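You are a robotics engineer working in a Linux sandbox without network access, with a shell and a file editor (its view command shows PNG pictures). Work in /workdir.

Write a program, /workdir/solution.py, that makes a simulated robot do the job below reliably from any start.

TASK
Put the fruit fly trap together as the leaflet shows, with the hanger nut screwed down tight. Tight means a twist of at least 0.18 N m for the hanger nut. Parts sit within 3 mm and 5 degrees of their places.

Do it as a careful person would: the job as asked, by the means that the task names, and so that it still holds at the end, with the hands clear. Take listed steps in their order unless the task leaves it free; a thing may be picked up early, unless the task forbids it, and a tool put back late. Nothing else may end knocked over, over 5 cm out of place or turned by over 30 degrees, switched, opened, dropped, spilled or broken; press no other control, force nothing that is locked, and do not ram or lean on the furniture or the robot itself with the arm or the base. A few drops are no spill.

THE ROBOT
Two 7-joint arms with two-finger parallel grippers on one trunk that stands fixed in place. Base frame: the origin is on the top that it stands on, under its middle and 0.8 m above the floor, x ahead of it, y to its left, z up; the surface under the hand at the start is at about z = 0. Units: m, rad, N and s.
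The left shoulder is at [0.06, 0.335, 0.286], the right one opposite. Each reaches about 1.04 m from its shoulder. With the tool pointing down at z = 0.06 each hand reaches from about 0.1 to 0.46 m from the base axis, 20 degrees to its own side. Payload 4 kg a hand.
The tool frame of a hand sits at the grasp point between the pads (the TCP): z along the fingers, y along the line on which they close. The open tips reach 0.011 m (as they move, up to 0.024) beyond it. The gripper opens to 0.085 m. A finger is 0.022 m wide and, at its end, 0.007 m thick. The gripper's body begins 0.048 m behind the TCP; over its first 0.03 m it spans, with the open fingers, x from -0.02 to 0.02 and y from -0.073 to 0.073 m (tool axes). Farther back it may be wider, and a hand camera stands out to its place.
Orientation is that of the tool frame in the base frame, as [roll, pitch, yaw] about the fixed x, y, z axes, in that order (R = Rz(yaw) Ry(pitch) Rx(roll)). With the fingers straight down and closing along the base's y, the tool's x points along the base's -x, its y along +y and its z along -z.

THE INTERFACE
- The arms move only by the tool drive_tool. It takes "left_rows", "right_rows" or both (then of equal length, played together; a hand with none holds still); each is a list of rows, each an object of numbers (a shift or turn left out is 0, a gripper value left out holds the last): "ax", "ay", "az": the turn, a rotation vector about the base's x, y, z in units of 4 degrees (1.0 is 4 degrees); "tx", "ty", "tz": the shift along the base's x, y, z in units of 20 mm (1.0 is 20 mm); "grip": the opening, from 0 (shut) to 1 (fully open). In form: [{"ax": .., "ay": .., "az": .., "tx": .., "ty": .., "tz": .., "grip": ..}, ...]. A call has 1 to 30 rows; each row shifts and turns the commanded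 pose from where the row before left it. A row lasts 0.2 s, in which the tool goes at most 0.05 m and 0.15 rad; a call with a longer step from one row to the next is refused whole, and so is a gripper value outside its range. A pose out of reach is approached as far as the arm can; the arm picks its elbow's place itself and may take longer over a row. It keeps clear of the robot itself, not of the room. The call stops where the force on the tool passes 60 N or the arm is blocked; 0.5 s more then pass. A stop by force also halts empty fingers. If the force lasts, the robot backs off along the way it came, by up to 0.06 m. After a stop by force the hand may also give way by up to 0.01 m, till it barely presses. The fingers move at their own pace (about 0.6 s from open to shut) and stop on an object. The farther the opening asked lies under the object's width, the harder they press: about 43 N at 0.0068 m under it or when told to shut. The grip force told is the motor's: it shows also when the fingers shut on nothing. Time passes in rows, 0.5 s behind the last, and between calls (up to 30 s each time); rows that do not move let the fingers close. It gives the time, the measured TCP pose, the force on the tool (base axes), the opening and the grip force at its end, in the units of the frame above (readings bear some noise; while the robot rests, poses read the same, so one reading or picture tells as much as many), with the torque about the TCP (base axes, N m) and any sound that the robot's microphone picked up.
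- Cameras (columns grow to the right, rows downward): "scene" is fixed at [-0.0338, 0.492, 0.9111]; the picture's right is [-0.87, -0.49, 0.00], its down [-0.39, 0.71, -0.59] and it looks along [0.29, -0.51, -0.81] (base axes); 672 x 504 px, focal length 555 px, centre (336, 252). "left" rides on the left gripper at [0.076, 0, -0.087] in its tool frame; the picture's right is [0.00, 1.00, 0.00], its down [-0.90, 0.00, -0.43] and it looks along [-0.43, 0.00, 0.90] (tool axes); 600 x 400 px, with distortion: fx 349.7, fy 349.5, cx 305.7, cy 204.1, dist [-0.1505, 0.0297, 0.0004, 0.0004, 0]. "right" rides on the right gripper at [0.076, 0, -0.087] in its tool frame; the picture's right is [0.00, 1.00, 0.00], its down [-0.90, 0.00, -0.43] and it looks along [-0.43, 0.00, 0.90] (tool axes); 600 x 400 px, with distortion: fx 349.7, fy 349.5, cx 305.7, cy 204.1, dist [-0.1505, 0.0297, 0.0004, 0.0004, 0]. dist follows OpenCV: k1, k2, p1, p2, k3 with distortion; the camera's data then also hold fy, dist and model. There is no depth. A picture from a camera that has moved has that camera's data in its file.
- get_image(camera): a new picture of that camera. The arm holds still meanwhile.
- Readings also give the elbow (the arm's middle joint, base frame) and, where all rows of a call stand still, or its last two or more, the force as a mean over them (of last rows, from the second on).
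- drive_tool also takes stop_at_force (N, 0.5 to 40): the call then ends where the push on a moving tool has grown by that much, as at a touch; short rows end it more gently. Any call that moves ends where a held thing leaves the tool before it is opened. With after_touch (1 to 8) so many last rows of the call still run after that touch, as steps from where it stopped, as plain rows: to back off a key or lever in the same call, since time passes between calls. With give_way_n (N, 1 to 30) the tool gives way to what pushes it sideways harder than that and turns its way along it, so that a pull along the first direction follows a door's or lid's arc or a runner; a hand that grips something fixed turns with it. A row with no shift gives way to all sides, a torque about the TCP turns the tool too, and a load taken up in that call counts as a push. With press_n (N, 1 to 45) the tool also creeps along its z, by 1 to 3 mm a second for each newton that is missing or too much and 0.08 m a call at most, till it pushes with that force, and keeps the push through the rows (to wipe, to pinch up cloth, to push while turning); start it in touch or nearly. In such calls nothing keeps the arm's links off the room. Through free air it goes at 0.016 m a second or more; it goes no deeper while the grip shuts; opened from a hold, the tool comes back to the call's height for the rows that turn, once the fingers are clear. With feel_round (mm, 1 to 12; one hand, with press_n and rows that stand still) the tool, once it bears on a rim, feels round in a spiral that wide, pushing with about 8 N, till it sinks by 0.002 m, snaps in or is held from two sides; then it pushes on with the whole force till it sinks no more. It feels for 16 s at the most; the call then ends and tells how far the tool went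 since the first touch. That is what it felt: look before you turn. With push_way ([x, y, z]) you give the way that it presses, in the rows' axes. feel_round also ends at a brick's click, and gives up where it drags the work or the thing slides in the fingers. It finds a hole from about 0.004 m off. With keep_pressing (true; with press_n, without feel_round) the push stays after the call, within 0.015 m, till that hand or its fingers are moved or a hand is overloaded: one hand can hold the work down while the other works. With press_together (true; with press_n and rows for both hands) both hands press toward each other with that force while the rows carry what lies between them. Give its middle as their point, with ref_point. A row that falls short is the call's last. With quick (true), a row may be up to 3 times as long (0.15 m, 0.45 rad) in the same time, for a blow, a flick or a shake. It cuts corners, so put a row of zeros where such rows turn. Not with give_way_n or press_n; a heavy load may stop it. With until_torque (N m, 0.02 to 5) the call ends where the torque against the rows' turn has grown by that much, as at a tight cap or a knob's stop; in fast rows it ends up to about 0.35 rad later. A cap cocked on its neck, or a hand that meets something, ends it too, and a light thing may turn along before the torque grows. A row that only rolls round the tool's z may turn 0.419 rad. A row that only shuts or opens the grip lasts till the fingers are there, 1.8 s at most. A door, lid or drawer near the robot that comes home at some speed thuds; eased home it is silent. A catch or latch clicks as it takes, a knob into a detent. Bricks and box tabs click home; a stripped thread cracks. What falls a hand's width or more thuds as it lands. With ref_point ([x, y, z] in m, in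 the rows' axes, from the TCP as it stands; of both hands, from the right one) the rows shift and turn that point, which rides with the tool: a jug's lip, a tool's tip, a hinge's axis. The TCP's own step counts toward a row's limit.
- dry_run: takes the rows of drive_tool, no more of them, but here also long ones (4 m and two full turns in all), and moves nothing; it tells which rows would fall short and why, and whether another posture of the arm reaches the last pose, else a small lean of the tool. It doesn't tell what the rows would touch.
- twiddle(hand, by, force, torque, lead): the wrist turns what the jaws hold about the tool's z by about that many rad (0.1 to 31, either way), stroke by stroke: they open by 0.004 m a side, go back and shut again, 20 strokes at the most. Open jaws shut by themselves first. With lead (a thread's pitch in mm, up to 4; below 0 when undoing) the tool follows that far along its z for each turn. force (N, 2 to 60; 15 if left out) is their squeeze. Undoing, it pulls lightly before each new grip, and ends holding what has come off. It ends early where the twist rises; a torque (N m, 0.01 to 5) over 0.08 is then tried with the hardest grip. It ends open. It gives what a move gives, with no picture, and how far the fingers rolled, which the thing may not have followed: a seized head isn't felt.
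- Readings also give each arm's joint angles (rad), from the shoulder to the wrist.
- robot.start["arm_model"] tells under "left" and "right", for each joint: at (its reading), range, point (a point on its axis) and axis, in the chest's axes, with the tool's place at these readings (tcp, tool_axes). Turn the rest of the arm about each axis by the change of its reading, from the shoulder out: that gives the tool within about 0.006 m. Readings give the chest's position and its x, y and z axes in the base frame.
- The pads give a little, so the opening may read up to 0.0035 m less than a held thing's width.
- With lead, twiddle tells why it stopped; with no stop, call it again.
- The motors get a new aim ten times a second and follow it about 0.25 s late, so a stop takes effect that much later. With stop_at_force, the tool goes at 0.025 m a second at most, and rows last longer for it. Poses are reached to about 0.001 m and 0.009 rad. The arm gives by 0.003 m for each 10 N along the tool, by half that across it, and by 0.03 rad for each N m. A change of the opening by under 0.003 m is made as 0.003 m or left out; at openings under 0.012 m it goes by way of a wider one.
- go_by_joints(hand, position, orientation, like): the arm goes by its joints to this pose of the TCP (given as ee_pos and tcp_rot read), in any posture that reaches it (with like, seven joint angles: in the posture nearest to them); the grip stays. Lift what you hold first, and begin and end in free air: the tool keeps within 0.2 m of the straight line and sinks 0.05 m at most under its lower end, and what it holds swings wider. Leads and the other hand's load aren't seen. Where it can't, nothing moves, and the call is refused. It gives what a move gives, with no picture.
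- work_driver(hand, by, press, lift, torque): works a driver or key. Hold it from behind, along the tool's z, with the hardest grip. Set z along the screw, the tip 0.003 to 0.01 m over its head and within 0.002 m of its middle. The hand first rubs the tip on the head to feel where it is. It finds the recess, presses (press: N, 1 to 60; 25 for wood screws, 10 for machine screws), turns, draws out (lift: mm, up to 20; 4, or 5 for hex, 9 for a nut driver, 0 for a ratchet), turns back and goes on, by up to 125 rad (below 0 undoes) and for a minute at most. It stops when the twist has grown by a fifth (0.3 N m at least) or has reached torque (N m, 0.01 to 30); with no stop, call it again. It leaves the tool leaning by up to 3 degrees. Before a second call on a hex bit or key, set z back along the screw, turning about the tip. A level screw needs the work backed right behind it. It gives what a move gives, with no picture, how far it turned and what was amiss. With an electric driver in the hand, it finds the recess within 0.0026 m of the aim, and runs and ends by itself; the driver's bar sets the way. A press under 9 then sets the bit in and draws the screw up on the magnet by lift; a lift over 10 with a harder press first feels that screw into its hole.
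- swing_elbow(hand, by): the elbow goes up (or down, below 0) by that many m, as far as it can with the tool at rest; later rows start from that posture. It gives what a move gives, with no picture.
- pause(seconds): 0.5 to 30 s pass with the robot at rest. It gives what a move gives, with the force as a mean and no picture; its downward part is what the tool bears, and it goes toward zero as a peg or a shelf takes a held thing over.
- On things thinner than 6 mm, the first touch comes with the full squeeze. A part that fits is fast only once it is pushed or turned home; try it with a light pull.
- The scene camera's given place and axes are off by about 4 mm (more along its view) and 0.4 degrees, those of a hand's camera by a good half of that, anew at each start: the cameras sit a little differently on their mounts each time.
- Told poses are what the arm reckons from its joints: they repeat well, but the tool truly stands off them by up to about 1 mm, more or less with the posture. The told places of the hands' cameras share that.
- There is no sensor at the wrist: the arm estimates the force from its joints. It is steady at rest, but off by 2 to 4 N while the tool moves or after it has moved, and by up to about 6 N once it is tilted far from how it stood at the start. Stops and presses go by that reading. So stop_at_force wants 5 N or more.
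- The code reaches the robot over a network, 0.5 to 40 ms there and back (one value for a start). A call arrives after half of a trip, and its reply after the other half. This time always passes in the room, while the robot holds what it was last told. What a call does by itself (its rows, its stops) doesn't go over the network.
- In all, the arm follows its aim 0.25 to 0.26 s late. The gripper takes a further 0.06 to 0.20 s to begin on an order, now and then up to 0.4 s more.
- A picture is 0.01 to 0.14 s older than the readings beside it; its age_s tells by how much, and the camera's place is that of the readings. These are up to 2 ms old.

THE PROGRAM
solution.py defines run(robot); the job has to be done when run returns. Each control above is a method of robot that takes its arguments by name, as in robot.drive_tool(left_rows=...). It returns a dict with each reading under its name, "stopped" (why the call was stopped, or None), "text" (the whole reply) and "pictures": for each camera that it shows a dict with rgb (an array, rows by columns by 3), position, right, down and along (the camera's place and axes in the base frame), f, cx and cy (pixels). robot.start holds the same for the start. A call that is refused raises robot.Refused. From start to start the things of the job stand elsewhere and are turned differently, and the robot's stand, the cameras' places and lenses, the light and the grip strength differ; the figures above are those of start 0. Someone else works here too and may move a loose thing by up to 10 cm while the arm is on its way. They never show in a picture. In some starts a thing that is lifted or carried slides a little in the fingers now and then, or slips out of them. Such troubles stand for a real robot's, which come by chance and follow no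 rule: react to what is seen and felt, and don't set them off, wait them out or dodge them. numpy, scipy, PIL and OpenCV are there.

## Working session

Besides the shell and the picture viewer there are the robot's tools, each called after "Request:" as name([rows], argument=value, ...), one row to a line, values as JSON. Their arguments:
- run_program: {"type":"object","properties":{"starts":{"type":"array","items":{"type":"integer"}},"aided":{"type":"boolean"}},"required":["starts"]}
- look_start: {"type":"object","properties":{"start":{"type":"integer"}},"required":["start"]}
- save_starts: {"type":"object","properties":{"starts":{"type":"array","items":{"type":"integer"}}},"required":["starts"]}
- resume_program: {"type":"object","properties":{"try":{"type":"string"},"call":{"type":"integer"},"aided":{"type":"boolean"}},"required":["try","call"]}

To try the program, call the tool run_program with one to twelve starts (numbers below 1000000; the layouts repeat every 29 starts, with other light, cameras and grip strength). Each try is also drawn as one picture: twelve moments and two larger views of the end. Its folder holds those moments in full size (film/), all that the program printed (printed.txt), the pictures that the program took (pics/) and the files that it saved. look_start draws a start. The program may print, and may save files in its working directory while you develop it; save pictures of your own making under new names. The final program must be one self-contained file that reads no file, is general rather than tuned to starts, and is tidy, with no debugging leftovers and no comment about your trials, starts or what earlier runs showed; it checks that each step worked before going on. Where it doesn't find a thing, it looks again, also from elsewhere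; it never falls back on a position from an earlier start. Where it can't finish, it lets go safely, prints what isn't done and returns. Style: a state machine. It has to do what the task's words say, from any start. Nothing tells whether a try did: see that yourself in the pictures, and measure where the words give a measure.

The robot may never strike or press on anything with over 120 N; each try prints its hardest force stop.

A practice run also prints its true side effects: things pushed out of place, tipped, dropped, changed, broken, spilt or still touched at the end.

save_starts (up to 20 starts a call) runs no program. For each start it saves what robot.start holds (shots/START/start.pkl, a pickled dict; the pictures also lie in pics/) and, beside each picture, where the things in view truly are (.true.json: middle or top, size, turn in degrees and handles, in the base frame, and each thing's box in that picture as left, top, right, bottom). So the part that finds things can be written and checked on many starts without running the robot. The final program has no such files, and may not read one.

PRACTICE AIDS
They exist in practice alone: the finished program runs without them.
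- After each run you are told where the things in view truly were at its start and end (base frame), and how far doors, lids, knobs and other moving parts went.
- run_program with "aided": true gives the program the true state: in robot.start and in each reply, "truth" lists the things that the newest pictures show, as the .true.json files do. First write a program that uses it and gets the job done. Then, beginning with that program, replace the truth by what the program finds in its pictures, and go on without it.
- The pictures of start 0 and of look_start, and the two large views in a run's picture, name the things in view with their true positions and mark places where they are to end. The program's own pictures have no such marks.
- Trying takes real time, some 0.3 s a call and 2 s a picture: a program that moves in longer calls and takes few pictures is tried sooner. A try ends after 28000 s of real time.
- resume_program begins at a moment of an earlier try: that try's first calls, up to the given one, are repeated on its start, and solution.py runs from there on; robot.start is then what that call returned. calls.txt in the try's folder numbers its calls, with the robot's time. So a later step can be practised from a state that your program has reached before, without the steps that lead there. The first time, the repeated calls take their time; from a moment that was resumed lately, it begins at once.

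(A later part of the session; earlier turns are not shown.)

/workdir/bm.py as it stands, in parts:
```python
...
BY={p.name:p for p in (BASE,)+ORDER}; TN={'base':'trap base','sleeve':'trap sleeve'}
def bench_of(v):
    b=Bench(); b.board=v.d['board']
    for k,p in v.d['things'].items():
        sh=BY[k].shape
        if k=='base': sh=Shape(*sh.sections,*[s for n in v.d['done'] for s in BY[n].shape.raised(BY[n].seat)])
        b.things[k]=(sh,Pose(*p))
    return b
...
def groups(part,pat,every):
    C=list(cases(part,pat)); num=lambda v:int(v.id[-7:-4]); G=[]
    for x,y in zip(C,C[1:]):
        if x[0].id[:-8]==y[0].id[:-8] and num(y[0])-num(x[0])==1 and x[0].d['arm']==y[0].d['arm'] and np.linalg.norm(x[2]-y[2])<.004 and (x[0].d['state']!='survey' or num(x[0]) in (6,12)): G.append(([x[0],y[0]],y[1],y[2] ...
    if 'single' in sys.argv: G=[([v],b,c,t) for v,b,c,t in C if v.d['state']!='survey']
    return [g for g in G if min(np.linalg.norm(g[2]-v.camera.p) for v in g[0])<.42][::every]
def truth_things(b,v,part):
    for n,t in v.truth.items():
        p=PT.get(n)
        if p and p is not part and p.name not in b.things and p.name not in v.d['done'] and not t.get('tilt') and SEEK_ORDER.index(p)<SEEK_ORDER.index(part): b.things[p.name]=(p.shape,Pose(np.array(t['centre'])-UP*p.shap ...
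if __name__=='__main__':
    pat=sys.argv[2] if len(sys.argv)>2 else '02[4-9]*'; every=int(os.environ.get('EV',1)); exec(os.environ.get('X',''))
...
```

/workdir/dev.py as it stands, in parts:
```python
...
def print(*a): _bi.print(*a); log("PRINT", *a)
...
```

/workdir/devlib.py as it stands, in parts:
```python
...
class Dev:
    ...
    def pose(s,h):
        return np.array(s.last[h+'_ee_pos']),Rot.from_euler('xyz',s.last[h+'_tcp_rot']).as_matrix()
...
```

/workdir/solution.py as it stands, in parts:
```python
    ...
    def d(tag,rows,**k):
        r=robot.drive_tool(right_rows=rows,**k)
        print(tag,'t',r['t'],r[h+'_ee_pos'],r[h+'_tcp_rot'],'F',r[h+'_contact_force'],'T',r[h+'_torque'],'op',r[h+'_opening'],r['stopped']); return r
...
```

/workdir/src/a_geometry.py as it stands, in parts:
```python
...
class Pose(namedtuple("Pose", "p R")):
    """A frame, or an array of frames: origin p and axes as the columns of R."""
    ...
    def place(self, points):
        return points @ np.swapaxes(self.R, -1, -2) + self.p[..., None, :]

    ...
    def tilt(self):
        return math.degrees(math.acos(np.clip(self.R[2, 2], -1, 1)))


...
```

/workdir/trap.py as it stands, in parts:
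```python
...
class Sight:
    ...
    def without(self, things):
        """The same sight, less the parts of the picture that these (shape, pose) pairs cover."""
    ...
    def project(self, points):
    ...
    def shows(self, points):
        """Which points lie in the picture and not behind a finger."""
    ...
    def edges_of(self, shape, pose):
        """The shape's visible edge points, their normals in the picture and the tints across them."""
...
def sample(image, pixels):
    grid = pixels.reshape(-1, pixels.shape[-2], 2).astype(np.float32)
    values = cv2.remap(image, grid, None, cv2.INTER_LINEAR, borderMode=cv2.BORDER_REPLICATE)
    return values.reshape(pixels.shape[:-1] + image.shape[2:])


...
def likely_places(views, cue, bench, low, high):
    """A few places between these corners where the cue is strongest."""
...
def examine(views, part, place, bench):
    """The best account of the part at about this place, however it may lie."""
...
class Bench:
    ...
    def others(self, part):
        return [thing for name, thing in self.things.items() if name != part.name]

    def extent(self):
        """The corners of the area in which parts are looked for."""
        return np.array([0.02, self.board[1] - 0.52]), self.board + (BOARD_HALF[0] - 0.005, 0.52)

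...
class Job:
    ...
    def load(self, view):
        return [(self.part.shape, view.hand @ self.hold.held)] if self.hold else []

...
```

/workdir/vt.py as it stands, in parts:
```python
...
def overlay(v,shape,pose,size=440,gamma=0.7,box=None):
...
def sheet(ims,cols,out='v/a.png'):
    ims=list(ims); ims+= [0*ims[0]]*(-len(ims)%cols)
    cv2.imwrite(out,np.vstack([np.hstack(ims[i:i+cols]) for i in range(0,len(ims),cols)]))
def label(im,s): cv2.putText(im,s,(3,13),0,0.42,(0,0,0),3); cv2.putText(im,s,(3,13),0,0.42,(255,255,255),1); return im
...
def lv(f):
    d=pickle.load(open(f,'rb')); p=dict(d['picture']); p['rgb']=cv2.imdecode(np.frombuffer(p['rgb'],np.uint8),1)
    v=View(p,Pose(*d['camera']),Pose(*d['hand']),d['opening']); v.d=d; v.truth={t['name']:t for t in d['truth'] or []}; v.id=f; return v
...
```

View /workdir/v/a.png

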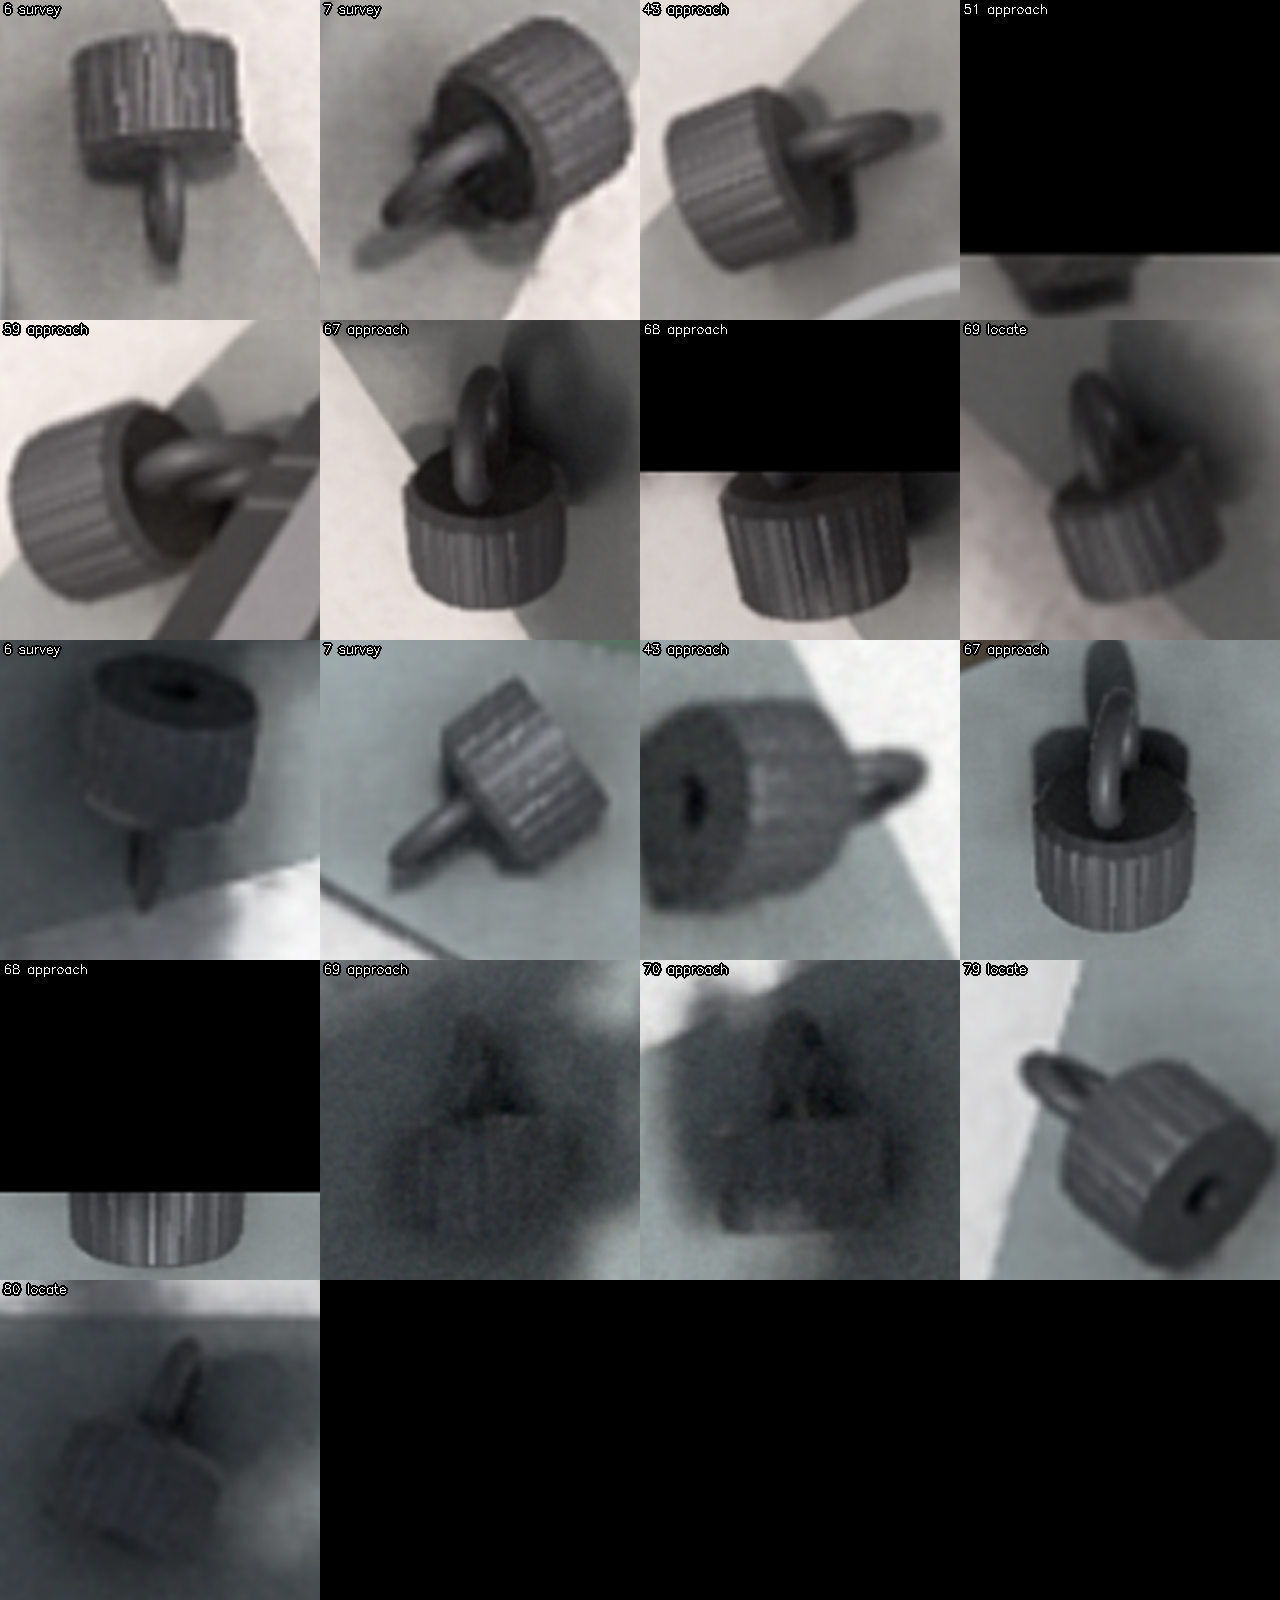

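```bash
cd /workdir && cat > bc.py <<'EOF'
"""dev: collect true and false candidate fits per view group.  bc.py parts glob out"""
from bm import *
out=[]
for part in ORDER:
    if not any(s in part.name for s in sys.argv[1].split(',')): continue
    G=groups(part,sys.argv[2],int(os.environ.get('EV',1)))
    # groups that do not show the part too
    for V,b,c,t in G:
        for v in V: truth_things(b,v,part)
        W=[v.without(b.others(part)) for v in V]
        places=list(likely_places(W,part.cue,b,*b.extent()))+[np.r_[c[:2],BOARD_TOP+part.cue.level]]
        for pl in places:
            r=examine(W,part,pl,b)
            if r.pose is None: continue
            e=np.linalg.norm(r.pose.at(part.shape.height/2)-c)
            out.append(dict(part=part.name,ids=[v.id for v in V],pose=tuple(r.pose),support=r.support,err=e,tilt=r.pose.tilt(),ttilt=t.get('tilt',0),forced=pl is places[-1]))
    print(part.name,len(G),len(out),flush=True)
pickle.dump(out,open(sys.argv[3],'wb'))
EOF
export OMP_NUM_THREADS=1; time (python bc.py nut '025*' cn.pkl & EV=2 python bc.py strainer,holder,ring,sleeve,plate,shield '025*' co.pkl; wait)
```

```text
strainer disc 7 30
lure holder 13 56
lure ring 15 86
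sleeve 4 96
entry plate 5 106
rain shield 7 120
hanger nut 33 153
real	2m53.981s
user	4m37.956s
sys	0m2.566s
```

```bash
cd /workdir && cat > bs.py <<'EOF'
"""dev: score variants on cached candidates"""
from bm import *
import functools
@functools.lru_cache(8)
def getv(f,name):
    v=lv(f); b=bench_of(v); truth_things(b,v,BY[name]); return v.without(b.others(BY[name]))
def feats(c):
    part=BY[c['part']]; pose=Pose(*c['pose']); F=[]
    for f in c['ids']:
        v=getv(f,c['part']); pts,n,t=v.edges_of(part.shape,pose)
        if len(pts)<15: continue
        px=v.project(pose.place(pts)); tg=n[:,::-1]*(-1,1); off=np.arange(-1.5,1.6,.5)
        line=px[:,None]+off[:,None]*n[:,None]
        st=lambda d,e: sum(sample(v.lifted,line+s*e[:,None]+.9*d[:,None])-sample(v.lifted,line+s*e[:,None]-.9*d[:,None]) for s in (-1,0,1))/3
        gn,gt=st(n,tg),st(tg,n)
        F.append(dict(gn=gn,gt=gt,t=t,off=off,share=v.shows(pose.place(part.shape.ring_points)).mean(),dist=np.linalg.norm(pose.p-v.camera.p)))
    return F
if __name__=='__main__':
    C=sum((pickle.load(open(f,'rb')) for f in sys.argv[2:]),[])
    for c in C: c['F']=feats(c)
    pickle.dump(C,open(sys.argv[1],'wb'))
EOF
cat > bs2.py <<'EOF'
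import pickle,numpy as np,sys
C=pickle.load(open('cf.pkl','rb'))
def score(c,half=7,k=0,sig=1.0):
    S=[];Wt=[]
    for f in c['F']:
        t=f['t'][:,None]; tinted=t.any(-1)
        a=np.where(tinted,np.maximum((f['gn']*t).sum(-1),0),.6*np.linalg.norm(f['gn'],axis=-1))
        b=np.where(tinted,np.abs((f['gt']*t).sum(-1)),.6*np.linalg.norm(f['gt'],axis=-1))
        s=a*a/(a*a+half**2+(k*b)**2)
        j=(a*np.exp(-.5*(f['off']/1.5)**2)).argmax(1); s=s[np.arange(len(s)),j]*np.exp(-.5*(f['off'][j]/sig)**2)
        S.append(s); Wt.append(np.where(tinted[:,0],1,.5))
    if not S: return 0
    return np.average(np.concatenate(S),weights=np.concatenate(Wt))*min(max(f['share'] for f in c['F'])/.7,1)
def report(name,fn):
    print(name)
    for part in sorted({c['part'] for c in C}):
        T=[fn(c) for c in C if c['part']==part and c['err']<.0045 and c['forced']]; F=sorted(fn(c) for c in C if c['part']==part and c['err']>.03)
        auc=np.mean([t>f for t in T for f in F[-10:]]) if F else 1
        print('   %-14s'%part,'true',len(T),np.percentile(T,[0,10,25,50,90]).round(2),'false',len(F),np.round(F[::-1][:5],2),'auc %.2f'%auc)
if __name__=='__main__':
    report('old',lambda c:c['support'])
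    for half,k in ((7,0),(7,3),(4,3),(4,5),(3,5),(2,5),(3,8)): report((half,k),lambda c:score(c,half,k))
EOF
export OMP_NUM_THREADS=1; python bs.py cf.pkl cn.pkl co.pkl && python bs2.py
```

```text
old
   entry plate    true 5 [0.89 0.89 0.89 0.9  0.92] false 0 [] auc 1.00
   hanger nut     true 31 [0.38 0.56 0.59 0.69 0.79] false 83 [0.56 0.54 0.54 0.54 0.49] auc 0.95
   lure holder    true 13 [0.61 0.62 0.63 0.67 0.74] false 0 [] auc 1.00
   lure ring      true 15 [0.27 0.56 0.62 0.63 0.71] false 0 [] auc 1.00
   rain shield    true 7 [0.51 0.53 0.56 0.59 0.62] false 0 [] auc 1.00
   sleeve         true 4 [0.51 0.53 0.55 0.58 0.63] false 2 [0.23 0.22] auc 1.00
   strainer disc  true 6 [0.41 0.42 0.44 0.48 0.54] false 18 [0.17 0.17 0.17 0.16 0.16] auc 1.00
(7, 0)
   entry plate    true 5 [0.93 0.94 0.94 0.94 0.95] false 0 [] auc 1.00
   hanger nut     true 31 [0.5  0.67 0.72 0.76 0.84] false 83 [0.71 0.68 0.68 0.68 0.67] auc 0.86
   lure holder    true 13 [0.77 0.81 0.82 0.85 0.89] false 0 [] auc 1.00
   lure ring      true 15 [0.38 0.67 0.71 0.72 0.83] false 0 [] auc 1.00
   rain shield    true 7 [0.56 0.58 0.61 0.62 0.66] false 0 [] auc 1.00
   sleeve         true 4 [0.61 0.63 0.66 0.69 0.71] false 2 [0.4  0.36] auc 1.00
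   strainer disc  true 6 [0.5  0.52 0.54 0.56 0.61] false 18 [0.32 0.31 0.31 0.29 0.29] auc 1.00
(7, 3)
   entry plate    true 5 [0.89 0.9  0.92 0.93 0.93] false 0 [] auc 1.00
   hanger nut     true 31 [0.26 0.48 0.51 0.57 0.67] false 83 [0.52 0.5  0.47 0.45 0.45] auc 0.92
   lure holder    true 13 [0.69 0.75 0.76 0.77 0.79] false 0 [] auc 1.00
   lure ring      true 15 [0.29 0.6  0.63 0.66 0.78] false 0 [] auc 1.00
   rain shield    true 7 [0.52 0.54 0.57 0.58 0.63] false 0 [] auc 1.00
   sleeve         true 4 [0.54 0.57 0.61 0.64 0.68] false 2 [0.24 0.21] auc 1.00
   strainer disc  true 6 [0.36 0.37 0.39 0.42 0.44] false 18 [0.18 0.16 0.16 0.16 0.15] auc 1.00
(4, 3)
   entry plate    true 5 [0.9  0.92 0.93 0.94 0.95] false 0 [] auc 1.00
   hanger nut     true 31 [0.28 0.51 0.53 0.58 0.69] false 83 [0.56 0.53 0.49 0.49 0.48] auc 0.90
   lure holder    true 13 [0.72 0.78 0.79 0.79 0.82] false 0 [] auc 1.00
   lure ring      true 15 [0.35 0.67 0.73 0.78 0.83] false 0 [] auc 1.00
   rain shield    true 7 [0.68 0.7  0.72 0.73 0.77] false 0 [] auc 1.00
   sleeve         true 4 [0.62 0.64 0.67 0.71 0.76] false 2 [0.29 0.27] auc 1.00
   strainer disc  true 6 [0.39 0.41 0.43 0.45 0.47] false 18 [0.19 0.19 0.19 0.18 0.17] auc 1.00
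(4, 5)
   entry plate    true 5 [0.87 0.88 0.91 0.91 0.92] false 0 [] auc 1.00
   hanger nut     true 31 [0.19 0.41 0.44 0.48 0.59] false 83 [0.47 0.45 0.42 0.41 0.4 ] auc 0.87
   lure holder    true 13 [0.64 0.68 0.7  0.72 0.75] false 0 [] auc 1.00
   lure ring      true 15 [0.28 0.59 0.66 0.73 0.79] false 0 [] auc 1.00
   rain shield    true 7 [0.63 0.65 0.67 0.68 0.74] false 0 [] auc 1.00
   sleeve         true 4 [0.54 0.57 0.6  0.65 0.72] false 2 [0.21 0.19] auc 1.00
   strainer disc  true 6 [0.33 0.33 0.35 0.38 0.39] false 18 [0.15 0.14 0.14 0.13 0.13] auc 1.00
(3, 5)
   entry plate    true 5 [0.87 0.89 0.91 0.92 0.93] false 0 [] auc 1.00
   hanger nut     true 31 [0.2  0.41 0.44 0.48 0.59] false 83 [0.48 0.45 0.43 0.42 0.41] auc 0.86
   lure holder    true 13 [0.65 0.68 0.71 0.72 0.75] false 0 [] auc 1.00
   lure ring      true 15 [0.3  0.61 0.68 0.76 0.81] false 0 [] auc 1.00
   rain shield    true 7 [0.68 0.69 0.71 0.72 0.78] false 0 [] auc 1.00
   sleeve         true 4 [0.56 0.58 0.62 0.67 0.74] false 2 [0.22 0.2 ] auc 1.00
   strainer disc  true 6 [0.33 0.34 0.36 0.39 0.4 ] false 18 [0.17 0.15 0.14 0.14 0.13] auc 1.00
(2, 5)
   entry plate    true 5 [0.87 0.89 0.91 0.92 0.93] false 0 [] auc 1.00
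   hanger nut     true 31 [0.2  0.42 0.44 0.49 0.6 ] false 83 [0.48 0.45 0.43 0.43 0.42] auc 0.85
   lure holder    true 13 [0.65 0.68 0.71 0.73 0.76] false 0 [] auc 1.00
   lure ring      true 15 [0.31 0.62 0.69 0.77 0.82] false 0 [] auc 1.00
   rain shield    true 7 [0.72 0.73 0.74 0.76 0.82] false 0 [] auc 1.00
   sleeve         true 4 [0.58 0.6  0.63 0.68 0.75] false 2 [0.23 0.22] auc 1.00
   strainer disc  true 6 [0.34 0.35 0.36 0.39 0.4 ] false 18 [0.18 0.15 0.15 0.15 0.14] auc 1.00
(3, 8)
   entry plate    true 5 [0.81 0.84 0.87 0.87 0.89] false 0 [] auc 1.00
   hanger nut     true 31 [0.13 0.32 0.35 0.38 0.48] false 83 [0.38 0.37 0.35 0.35 0.33] auc 0.82
   lure holder    true 13 [0.55 0.56 0.6  0.62 0.66] false 0 [] auc 1.00
   lure ring      true 15 [0.22 0.52 0.59 0.66 0.74] false 0 [] auc 1.00
   rain shield    true 7 [0.59 0.62 0.64 0.65 0.73] false 0 [] auc 1.00
   sleeve         true 4 [0.47 0.49 0.53 0.59 0.67] false 2 [0.14 0.14] auc 1.00
   strainer disc  true 6 [0.26 0.27 0.28 0.31 0.32] false 18 [0.13 0.11 0.1  0.1  0.1 ] auc 1.00
```

```bash
cd /workdir && cat > bv.py <<'EOF'
from bs import *
C=[c for c in pickle.load(open('cf.pkl','rb')) if c['part']=='hanger nut']
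F=sorted([c for c in C if c['err']>.03],key=lambda c:-c['support'])[:9]+sorted([c for c in C if c['err']<.0045 and c['forced']],key=lambda c:c['support'])[:3]
ims=[]
for c in F:
    for f in c['ids']: ims.append(label(overlay(getv(f,c['part']),NUT.shape,Pose(*c['pose']),210),'%s %.2f %s'%(f[14:-4],c['support'],c['err']<.01)))
sheet(ims,6)
EOF
export OMP_NUM_THREADS=1; python bv.py
```

```text
(no output)
```

View /workdir/v/a.png

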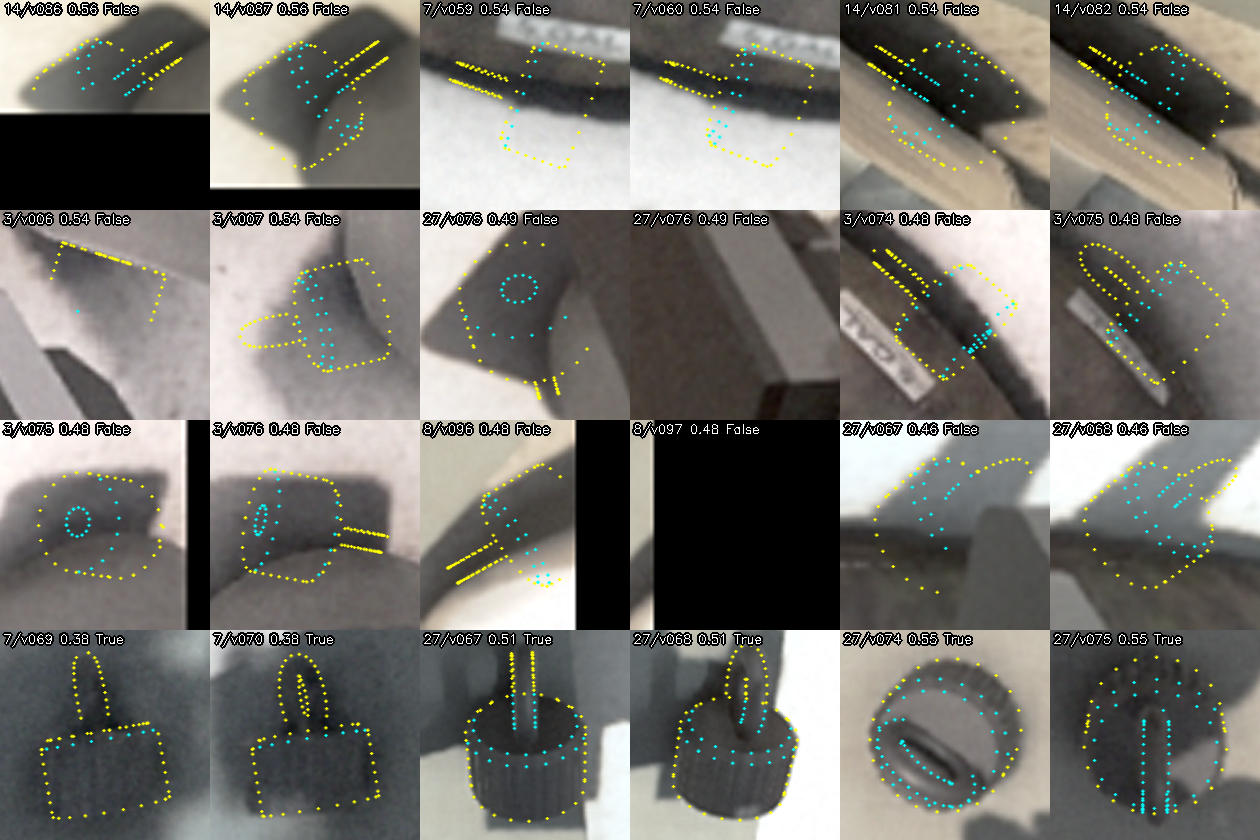

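```bash
cd /workdir && python - <<'EOF'
import re
s=open('bs.py').read()
s=s.replace("F.append(dict(","""wide=sum(sample(v.lifted,line+s*tg[:,None]+3*n[:,None])-sample(v.lifted,line+s*tg[:,None]-3*n[:,None]) for s in (-1,0,1))/3
        inner=pose.place(np.array([(r*np.cos(a),r*np.sin(a),z) for r in (0.004,0.009) for a in np.arange(0,6.28,.5) for z in (.004,.009,.014)])); inner=inner[v.shows(inner)]
        ins=sample(v.smooth,v.project(inner)) if len(inner) else np.zeros((0,3))
        F.append(dict(wide=wide,n=n,px=px,pts=pts,ins=ins,outs=sample(v.smooth,px+3*n),ins2=sample(v.smooth,px-3*n),""")
open('bs.py','w').write(s)
EOF
cat > bs3.py <<'EOF'
from bs2 import *
C[:]=[c for c in C if c['part']=='hanger nut']
def pts(c,half=7,k=0,soft=0,sig=1.0):
    out=[]
    for f in c['F']:
        t=f['t'][:,None]; tinted=t.any(-1)
        g=lambda x,ab=False: np.where(tinted,np.abs((x*t).sum(-1)) if ab else np.maximum((x*t).sum(-1),0),.6*np.linalg.norm(x,axis=-1))
        a,b,w=g(f['gn']),g(f['gt'],True),g(f['wide'])
        j=(a*np.exp(-.5*(f['off']/1.5)**2)).argmax(1); i=np.arange(len(a)),j
        a0=a[i]; a=np.maximum(a0-soft*w[i],0)/(1-soft)
        peak=(j>0)&(j<6)
        s=a*a/(a*a+half**2+(k*b[i])**2)*np.exp(-.5*(f['off'][j]/sig)**2)*peak
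        eye=f['pts'][:,2]>.0179
        out.append((s,np.where(tinted[:,0],1,.5),eye,np.arctan2(*f['n'].T),tinted[:,0]))
    return out
def sc(c,eyew=1,**k):
    o=pts(c,**k)
    if not o: return 0
    s,w,eye,_,_=map(np.concatenate,zip(*o))
    return np.average(s,weights=w*np.where(eye,eyew,1))*min(max(f['share'] for f in c['F'])/.7,1)
if __name__=='__main__':
  for kw in (dict(),dict(eyew=.4),dict(soft=.3),dict(soft=.3,half=4),dict(soft=.4,half=3),dict(soft=.3,half=2),dict(soft=.3,half=3,k=1.5),dict(soft=.3,half=3,k=1.5,eyew=.5),dict(soft=.3,half=3,k=1.5,eyew=.5,sig=.7)):
    report(kw,lambda c:sc(c,**kw))
  for c in sorted([c for c in C if c['err']>.03],key=lambda c:-c['support'])[:22]+[c for c in C if c['err']<.0045 and c['forced']][:14]:
    ins=[f['ins'] for f in c['F'] if len(f['ins'])>10]
    print('%.2f'%c['support'],c['err']<.01,(np.array(c['pose'][0][:2])*1e3).round(),'n',len(c['F']),[np.percentile(i.mean(1),[10,50,90]).round().tolist() for i in ins],[(np.abs(i-i.mean(1,keepdims=True)).max(1).mean()).round(1) for i in ins],'%.2f'%sc(c,soft=.3,half=3,k=1.5,eyew=.5))
EOF
export OMP_NUM_THREADS=1; python bs.py cf.pkl cn.pkl co.pkl && python bs3.py
```

```text
{}
   hanger nut     true 31 [0.47 0.63 0.7  0.74 0.84] false 83 [0.7  0.67 0.67 0.66 0.66] auc 0.81
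{'eyew': 0.4}
   hanger nut     true 31 [0.44 0.63 0.7  0.73 0.82] false 83 [0.69 0.66 0.65 0.64 0.63] auc 0.88
{'soft': 0.3}
   hanger nut     true 31 [0.37 0.57 0.6  0.67 0.81] false 83 [0.56 0.54 0.53 0.52 0.52] auc 0.94
{'soft': 0.3, 'half': 4}
   hanger nut     true 31 [0.48 0.62 0.68 0.73 0.86] false 83 [0.63 0.6  0.59 0.59 0.59] auc 0.94
{'soft': 0.4, 'half': 3}
   hanger nut     true 31 [0.43 0.57 0.61 0.7  0.85] false 83 [0.57 0.53 0.53 0.52 0.52] auc 0.95
{'soft': 0.3, 'half': 2}
   hanger nut     true 31 [0.56 0.67 0.72 0.77 0.89] false 83 [0.7  0.67 0.67 0.65 0.65] auc 0.92
{'soft': 0.3, 'half': 3, 'k': 1.5}
   hanger nut     true 31 [0.3  0.51 0.54 0.59 0.76] false 83 [0.49 0.49 0.48 0.48 0.43] auc 0.96
{'soft': 0.3, 'half': 3, 'k': 1.5, 'eyew': 0.5}
   hanger nut     true 31 [0.28 0.52 0.54 0.59 0.73] false 83 [0.48 0.46 0.45 0.42 0.42] auc 0.97
{'soft': 0.3, 'half': 3, 'k': 1.5, 'eyew': 0.5, 'sig': 0.7}
   hanger nut     true 31 [0.25 0.49 0.5  0.56 0.7 ] false 83 [0.45 0.45 0.44 0.41 0.41] auc 0.97
0.56 False [68. 24.] n 2 [[39.0, 51.0, 69.0], [30.0, 43.0, 56.0]] [np.float32(3.4), np.float32(1.8)] 0.42
0.54 False [229. 499.] n 2 [[22.0, 44.0, 203.0], [23.0, 45.0, 206.0]] [np.float32(2.2), np.float32(2.2)] 0.39
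0.54 False [ 345. -387.] n 2 [[6.0, 13.0, 88.0], [6.0, 12.0, 85.0]] [np.float32(1.4), np.float32(1.5)] 0.42
0.54 False [ 86. 370.] n 2 [[58.0, 85.0, 100.0], [43.0, 64.0, 87.0]] [np.float32(1.9), np.float32(2.4)] 0.41
0.49 False [71.  6.] n 1 [[32.0, 43.0, 53.0]] [np.float32(1.4)] 0.34
0.48 False [158. 485.] n 2 [[18.0, 31.0, 112.0], [27.0, 45.0, 83.0]] [np.float32(2.5), np.float32(1.0)] 0.25
0.48 False [65. 28.] n 2 [[36.0, 46.0, 58.0], [30.0, 43.0, 51.0]] [np.float32(1.8), np.float32(1.4)] 0.25
0.48 False [ 297. -334.] n 1 [[36.0, 39.0, 93.0]] [np.float32(1.9)] 0.37
0.46 False [107. 469.] n 2 [[23.0, 61.0, 86.0], [34.0, 73.0, 91.0]] [np.float32(3.1), np.float32(3.1)] 0.33
0.46 False [112. 366.] n 2 [[27.0, 39.0, 61.0], [34.0, 46.0, 66.0]] [np.float32(1.7), np.float32(1.8)] 0.39
0.46 False [230. 499.] n 2 [[15.0, 26.0, 151.0], [18.0, 31.0, 161.0]] [np.float32(4.2), np.float32(4.7)] 0.33
0.45 False [114. 358.] n 2 [[40.0, 52.0, 88.0]] [np.float32(3.6)] 0.24
0.45 False [112. 367.] n 1 [[36.0, 49.0, 67.0]] [np.float32(1.8)] 0.33
0.45 False [107. 370.] n 2 [[48.0, 61.0, 82.0], [38.0, 48.0, 109.0]] [np.float32(3.0), np.float32(3.7)] 0.24
0.45 False [260. 433.] n 1 [[71.0, 73.0, 77.0]] [np.float32(2.6)] 0.46
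0.44 False [112. 367.] n 2 [[42.0, 60.0, 77.0], [50.0, 67.0, 83.0]] [np.float32(4.5), np.float32(4.6)] 0.22
0.43 False [225. 443.] n 2 [[17.0, 32.0, 75.0], [17.0, 29.0, 71.0]] [np.float32(1.2), np.float32(1.2)] 0.29
0.43 False [ 69. -16.] n 2 [[47.0, 65.0, 78.0], [46.0, 63.0, 79.0]] [np.float32(0.9), np.float32(0.9)] 0.22
0.43 False [60. 18.] n 1 [[36.0, 49.0, 60.0]] [np.float32(1.8)] 0.31
0.42 False [64. 33.] n 1 [[36.0, 41.0, 51.0]] [np.float32(1.5)] 0.26
0.42 False [106. 363.] n 2 [[32.0, 38.0, 51.0]] [np.float32(0.7)] 0.19
0.42 False [226. 438.] n 2 [[16.0, 30.0, 59.0], [20.0, 32.0, 64.0]] [np.float32(0.9), np.float32(1.2)] 0.19
0.65 True [307. 346.] n 2 [[24.0, 38.0, 47.0], [48.0, 57.0, 63.0]] [np.float32(0.7), np.float32(2.3)] 0.53
0.57 True [304. 347.] n 2 [[39.0, 53.0, 62.0], [26.0, 45.0, 49.0]] [np.float32(1.3), np.float32(1.7)] 0.54
0.76 True [303. 347.] n 2 [[26.0, 44.0, 49.0], [23.0, 40.0, 48.0]] [np.float32(1.8), np.float32(1.2)] 0.62
0.78 True [303. 345.] n 2 [[26.0, 40.0, 52.0], [24.0, 41.0, 49.0]] [np.float32(1.0), np.float32(1.0)] 0.76
0.79 True [303. 345.] n 2 [[36.0, 51.0, 61.0], [30.0, 49.0, 56.0]] [np.float32(1.5), np.float32(1.3)] 0.76
0.79 True [302. 345.] n 2 [[34.0, 45.0, 53.0], [39.0, 46.0, 52.0]] [np.float32(1.9), np.float32(2.4)] 0.75
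0.56 True [221. 206.] n 2 [[13.0, 40.0, 95.0], [13.0, 41.0, 87.0]] [np.float32(1.0), np.float32(1.4)] 0.58
0.69 True [288. 155.] n 2 [[31.0, 52.0, 77.0], [28.0, 48.0, 67.0]] [np.float32(1.0), np.float32(1.1)] 0.64
0.85 True [280. 410.] n 2 [[38.0, 67.0, 81.0], [48.0, 71.0, 84.0]] [np.float32(1.2), np.float32(1.1)] 0.73
0.66 True [ 299. -158.] n 2 [[19.0, 42.0, 64.0], [17.0, 40.0, 66.0]] [np.float32(2.4), np.float32(1.8)] 0.66
0.62 True [ 286. -146.] n 2 [[27.0, 53.0, 90.0], [27.0, 63.0, 87.0]] [np.float32(2.7), np.float32(2.1)] 0.57
0.79 True [203. 268.] n 2 [[71.0, 85.0, 104.0], [37.0, 89.0, 118.0]] [np.float32(1.8), np.float32(2.0)] 0.66
0.69 True [203. 268.] n 2 [[41.0, 66.0, 77.0], [43.0, 71.0, 85.0]] [np.float32(1.4), np.float32(1.8)] 0.56
0.51 True [204. 269.] n 2 [[19.0, 34.0, 41.0], [29.0, 38.0, 45.0]] [np.float32(1.9), np.float32(1.3)] 0.51
```

```bash
cd /workdir && cat > bv.py <<'EOF'
from bs import *
ims=[]
for f in ['025_start14/v097','025_start14/v098','025_start8/v102','025_start0/v100','025_start27/v089','025_start27/v090']:
    v=lv('runs/'+f+'.pkl'); b=bench_of(v); sh,pose=b.things['base']
    ims.append(label(overlay(v,sh,pose,420),f))
sheet(ims,3)
EOF
export OMP_NUM_THREADS=1; python bv.py; cat bi.py
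```

```text
"""dev: trap / inspect supports on real views"""
from bm import *
pat=sys.argv[1]; rng=np.random.default_rng(0)
for run in sorted(glob.glob(f'runs/{pat}')):
    D=[(f,pickle.load(open(f,'rb'))) for f in sorted(glob.glob(run+'/v*.pkl'))]; i=0
    while i<len(D)-1:
        (f,d),(g,e)=D[i],D[i+1]; i+=1
        if d['state'] not in('align','inspect') or e['state']!=d['state']: continue
        i+=1; V=[lv(f),lv(g)]; b=bench_of(V[0]); part=BY[d['part']]; known,pose=b.things['base']; grown=Shape(*known.sections,*part.shape.raised(part.seat))
        W=[v.without(b.others(BASE)+([(part.shape,v.hand@Pose(*v.d['held']))] if v.d['held'] else [])) for v in V]
        sl=(0.003,0.003,0.002,0.01,0.01,0.01); fs=[fit(W,s,scan(W,s,pose,.003).pose,sl) for s in (known,grown)]; sh=(known,grown)[d['state']=='inspect']
        off=pose.shifted(euler('z',rng.uniform(0,360))[:,0]*rng.uniform(.03,.1)); fw=fit(W,sh,scan(W,sh,off,.12).pose,sl); fn=fit(W,sh,scan(W,sh,off,.003).pose,sl)
        trap=max(fs,key=lambda f:f.support).pose; trap=Pose(np.r_[trap.p[:2],.015],trap.R)
        ins=[fit(W,part.shape,Pose(trap.at(part.seat+l),trap.R),(0.002,0.002,0.003,2,2,0.01)) for l in (0,.006,.012)]; r=max(ins,key=lambda f:f.support)
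        print(f[5:-4],d['state'],part.name[:12],'known %.2f grown %.2f'%(fs[0].support,fs[1].support),'| moved: wide %.2f e%.0f near %.2f'%(fw.support,np.linalg.norm(fw.pose.p-trap.p)*1e3,fn.support),'| part %.2f'%r.support,((r.pose.p-trap.at(part.seat))*1e3).round(1),'t%.1f'%r.pose.tilt())
```

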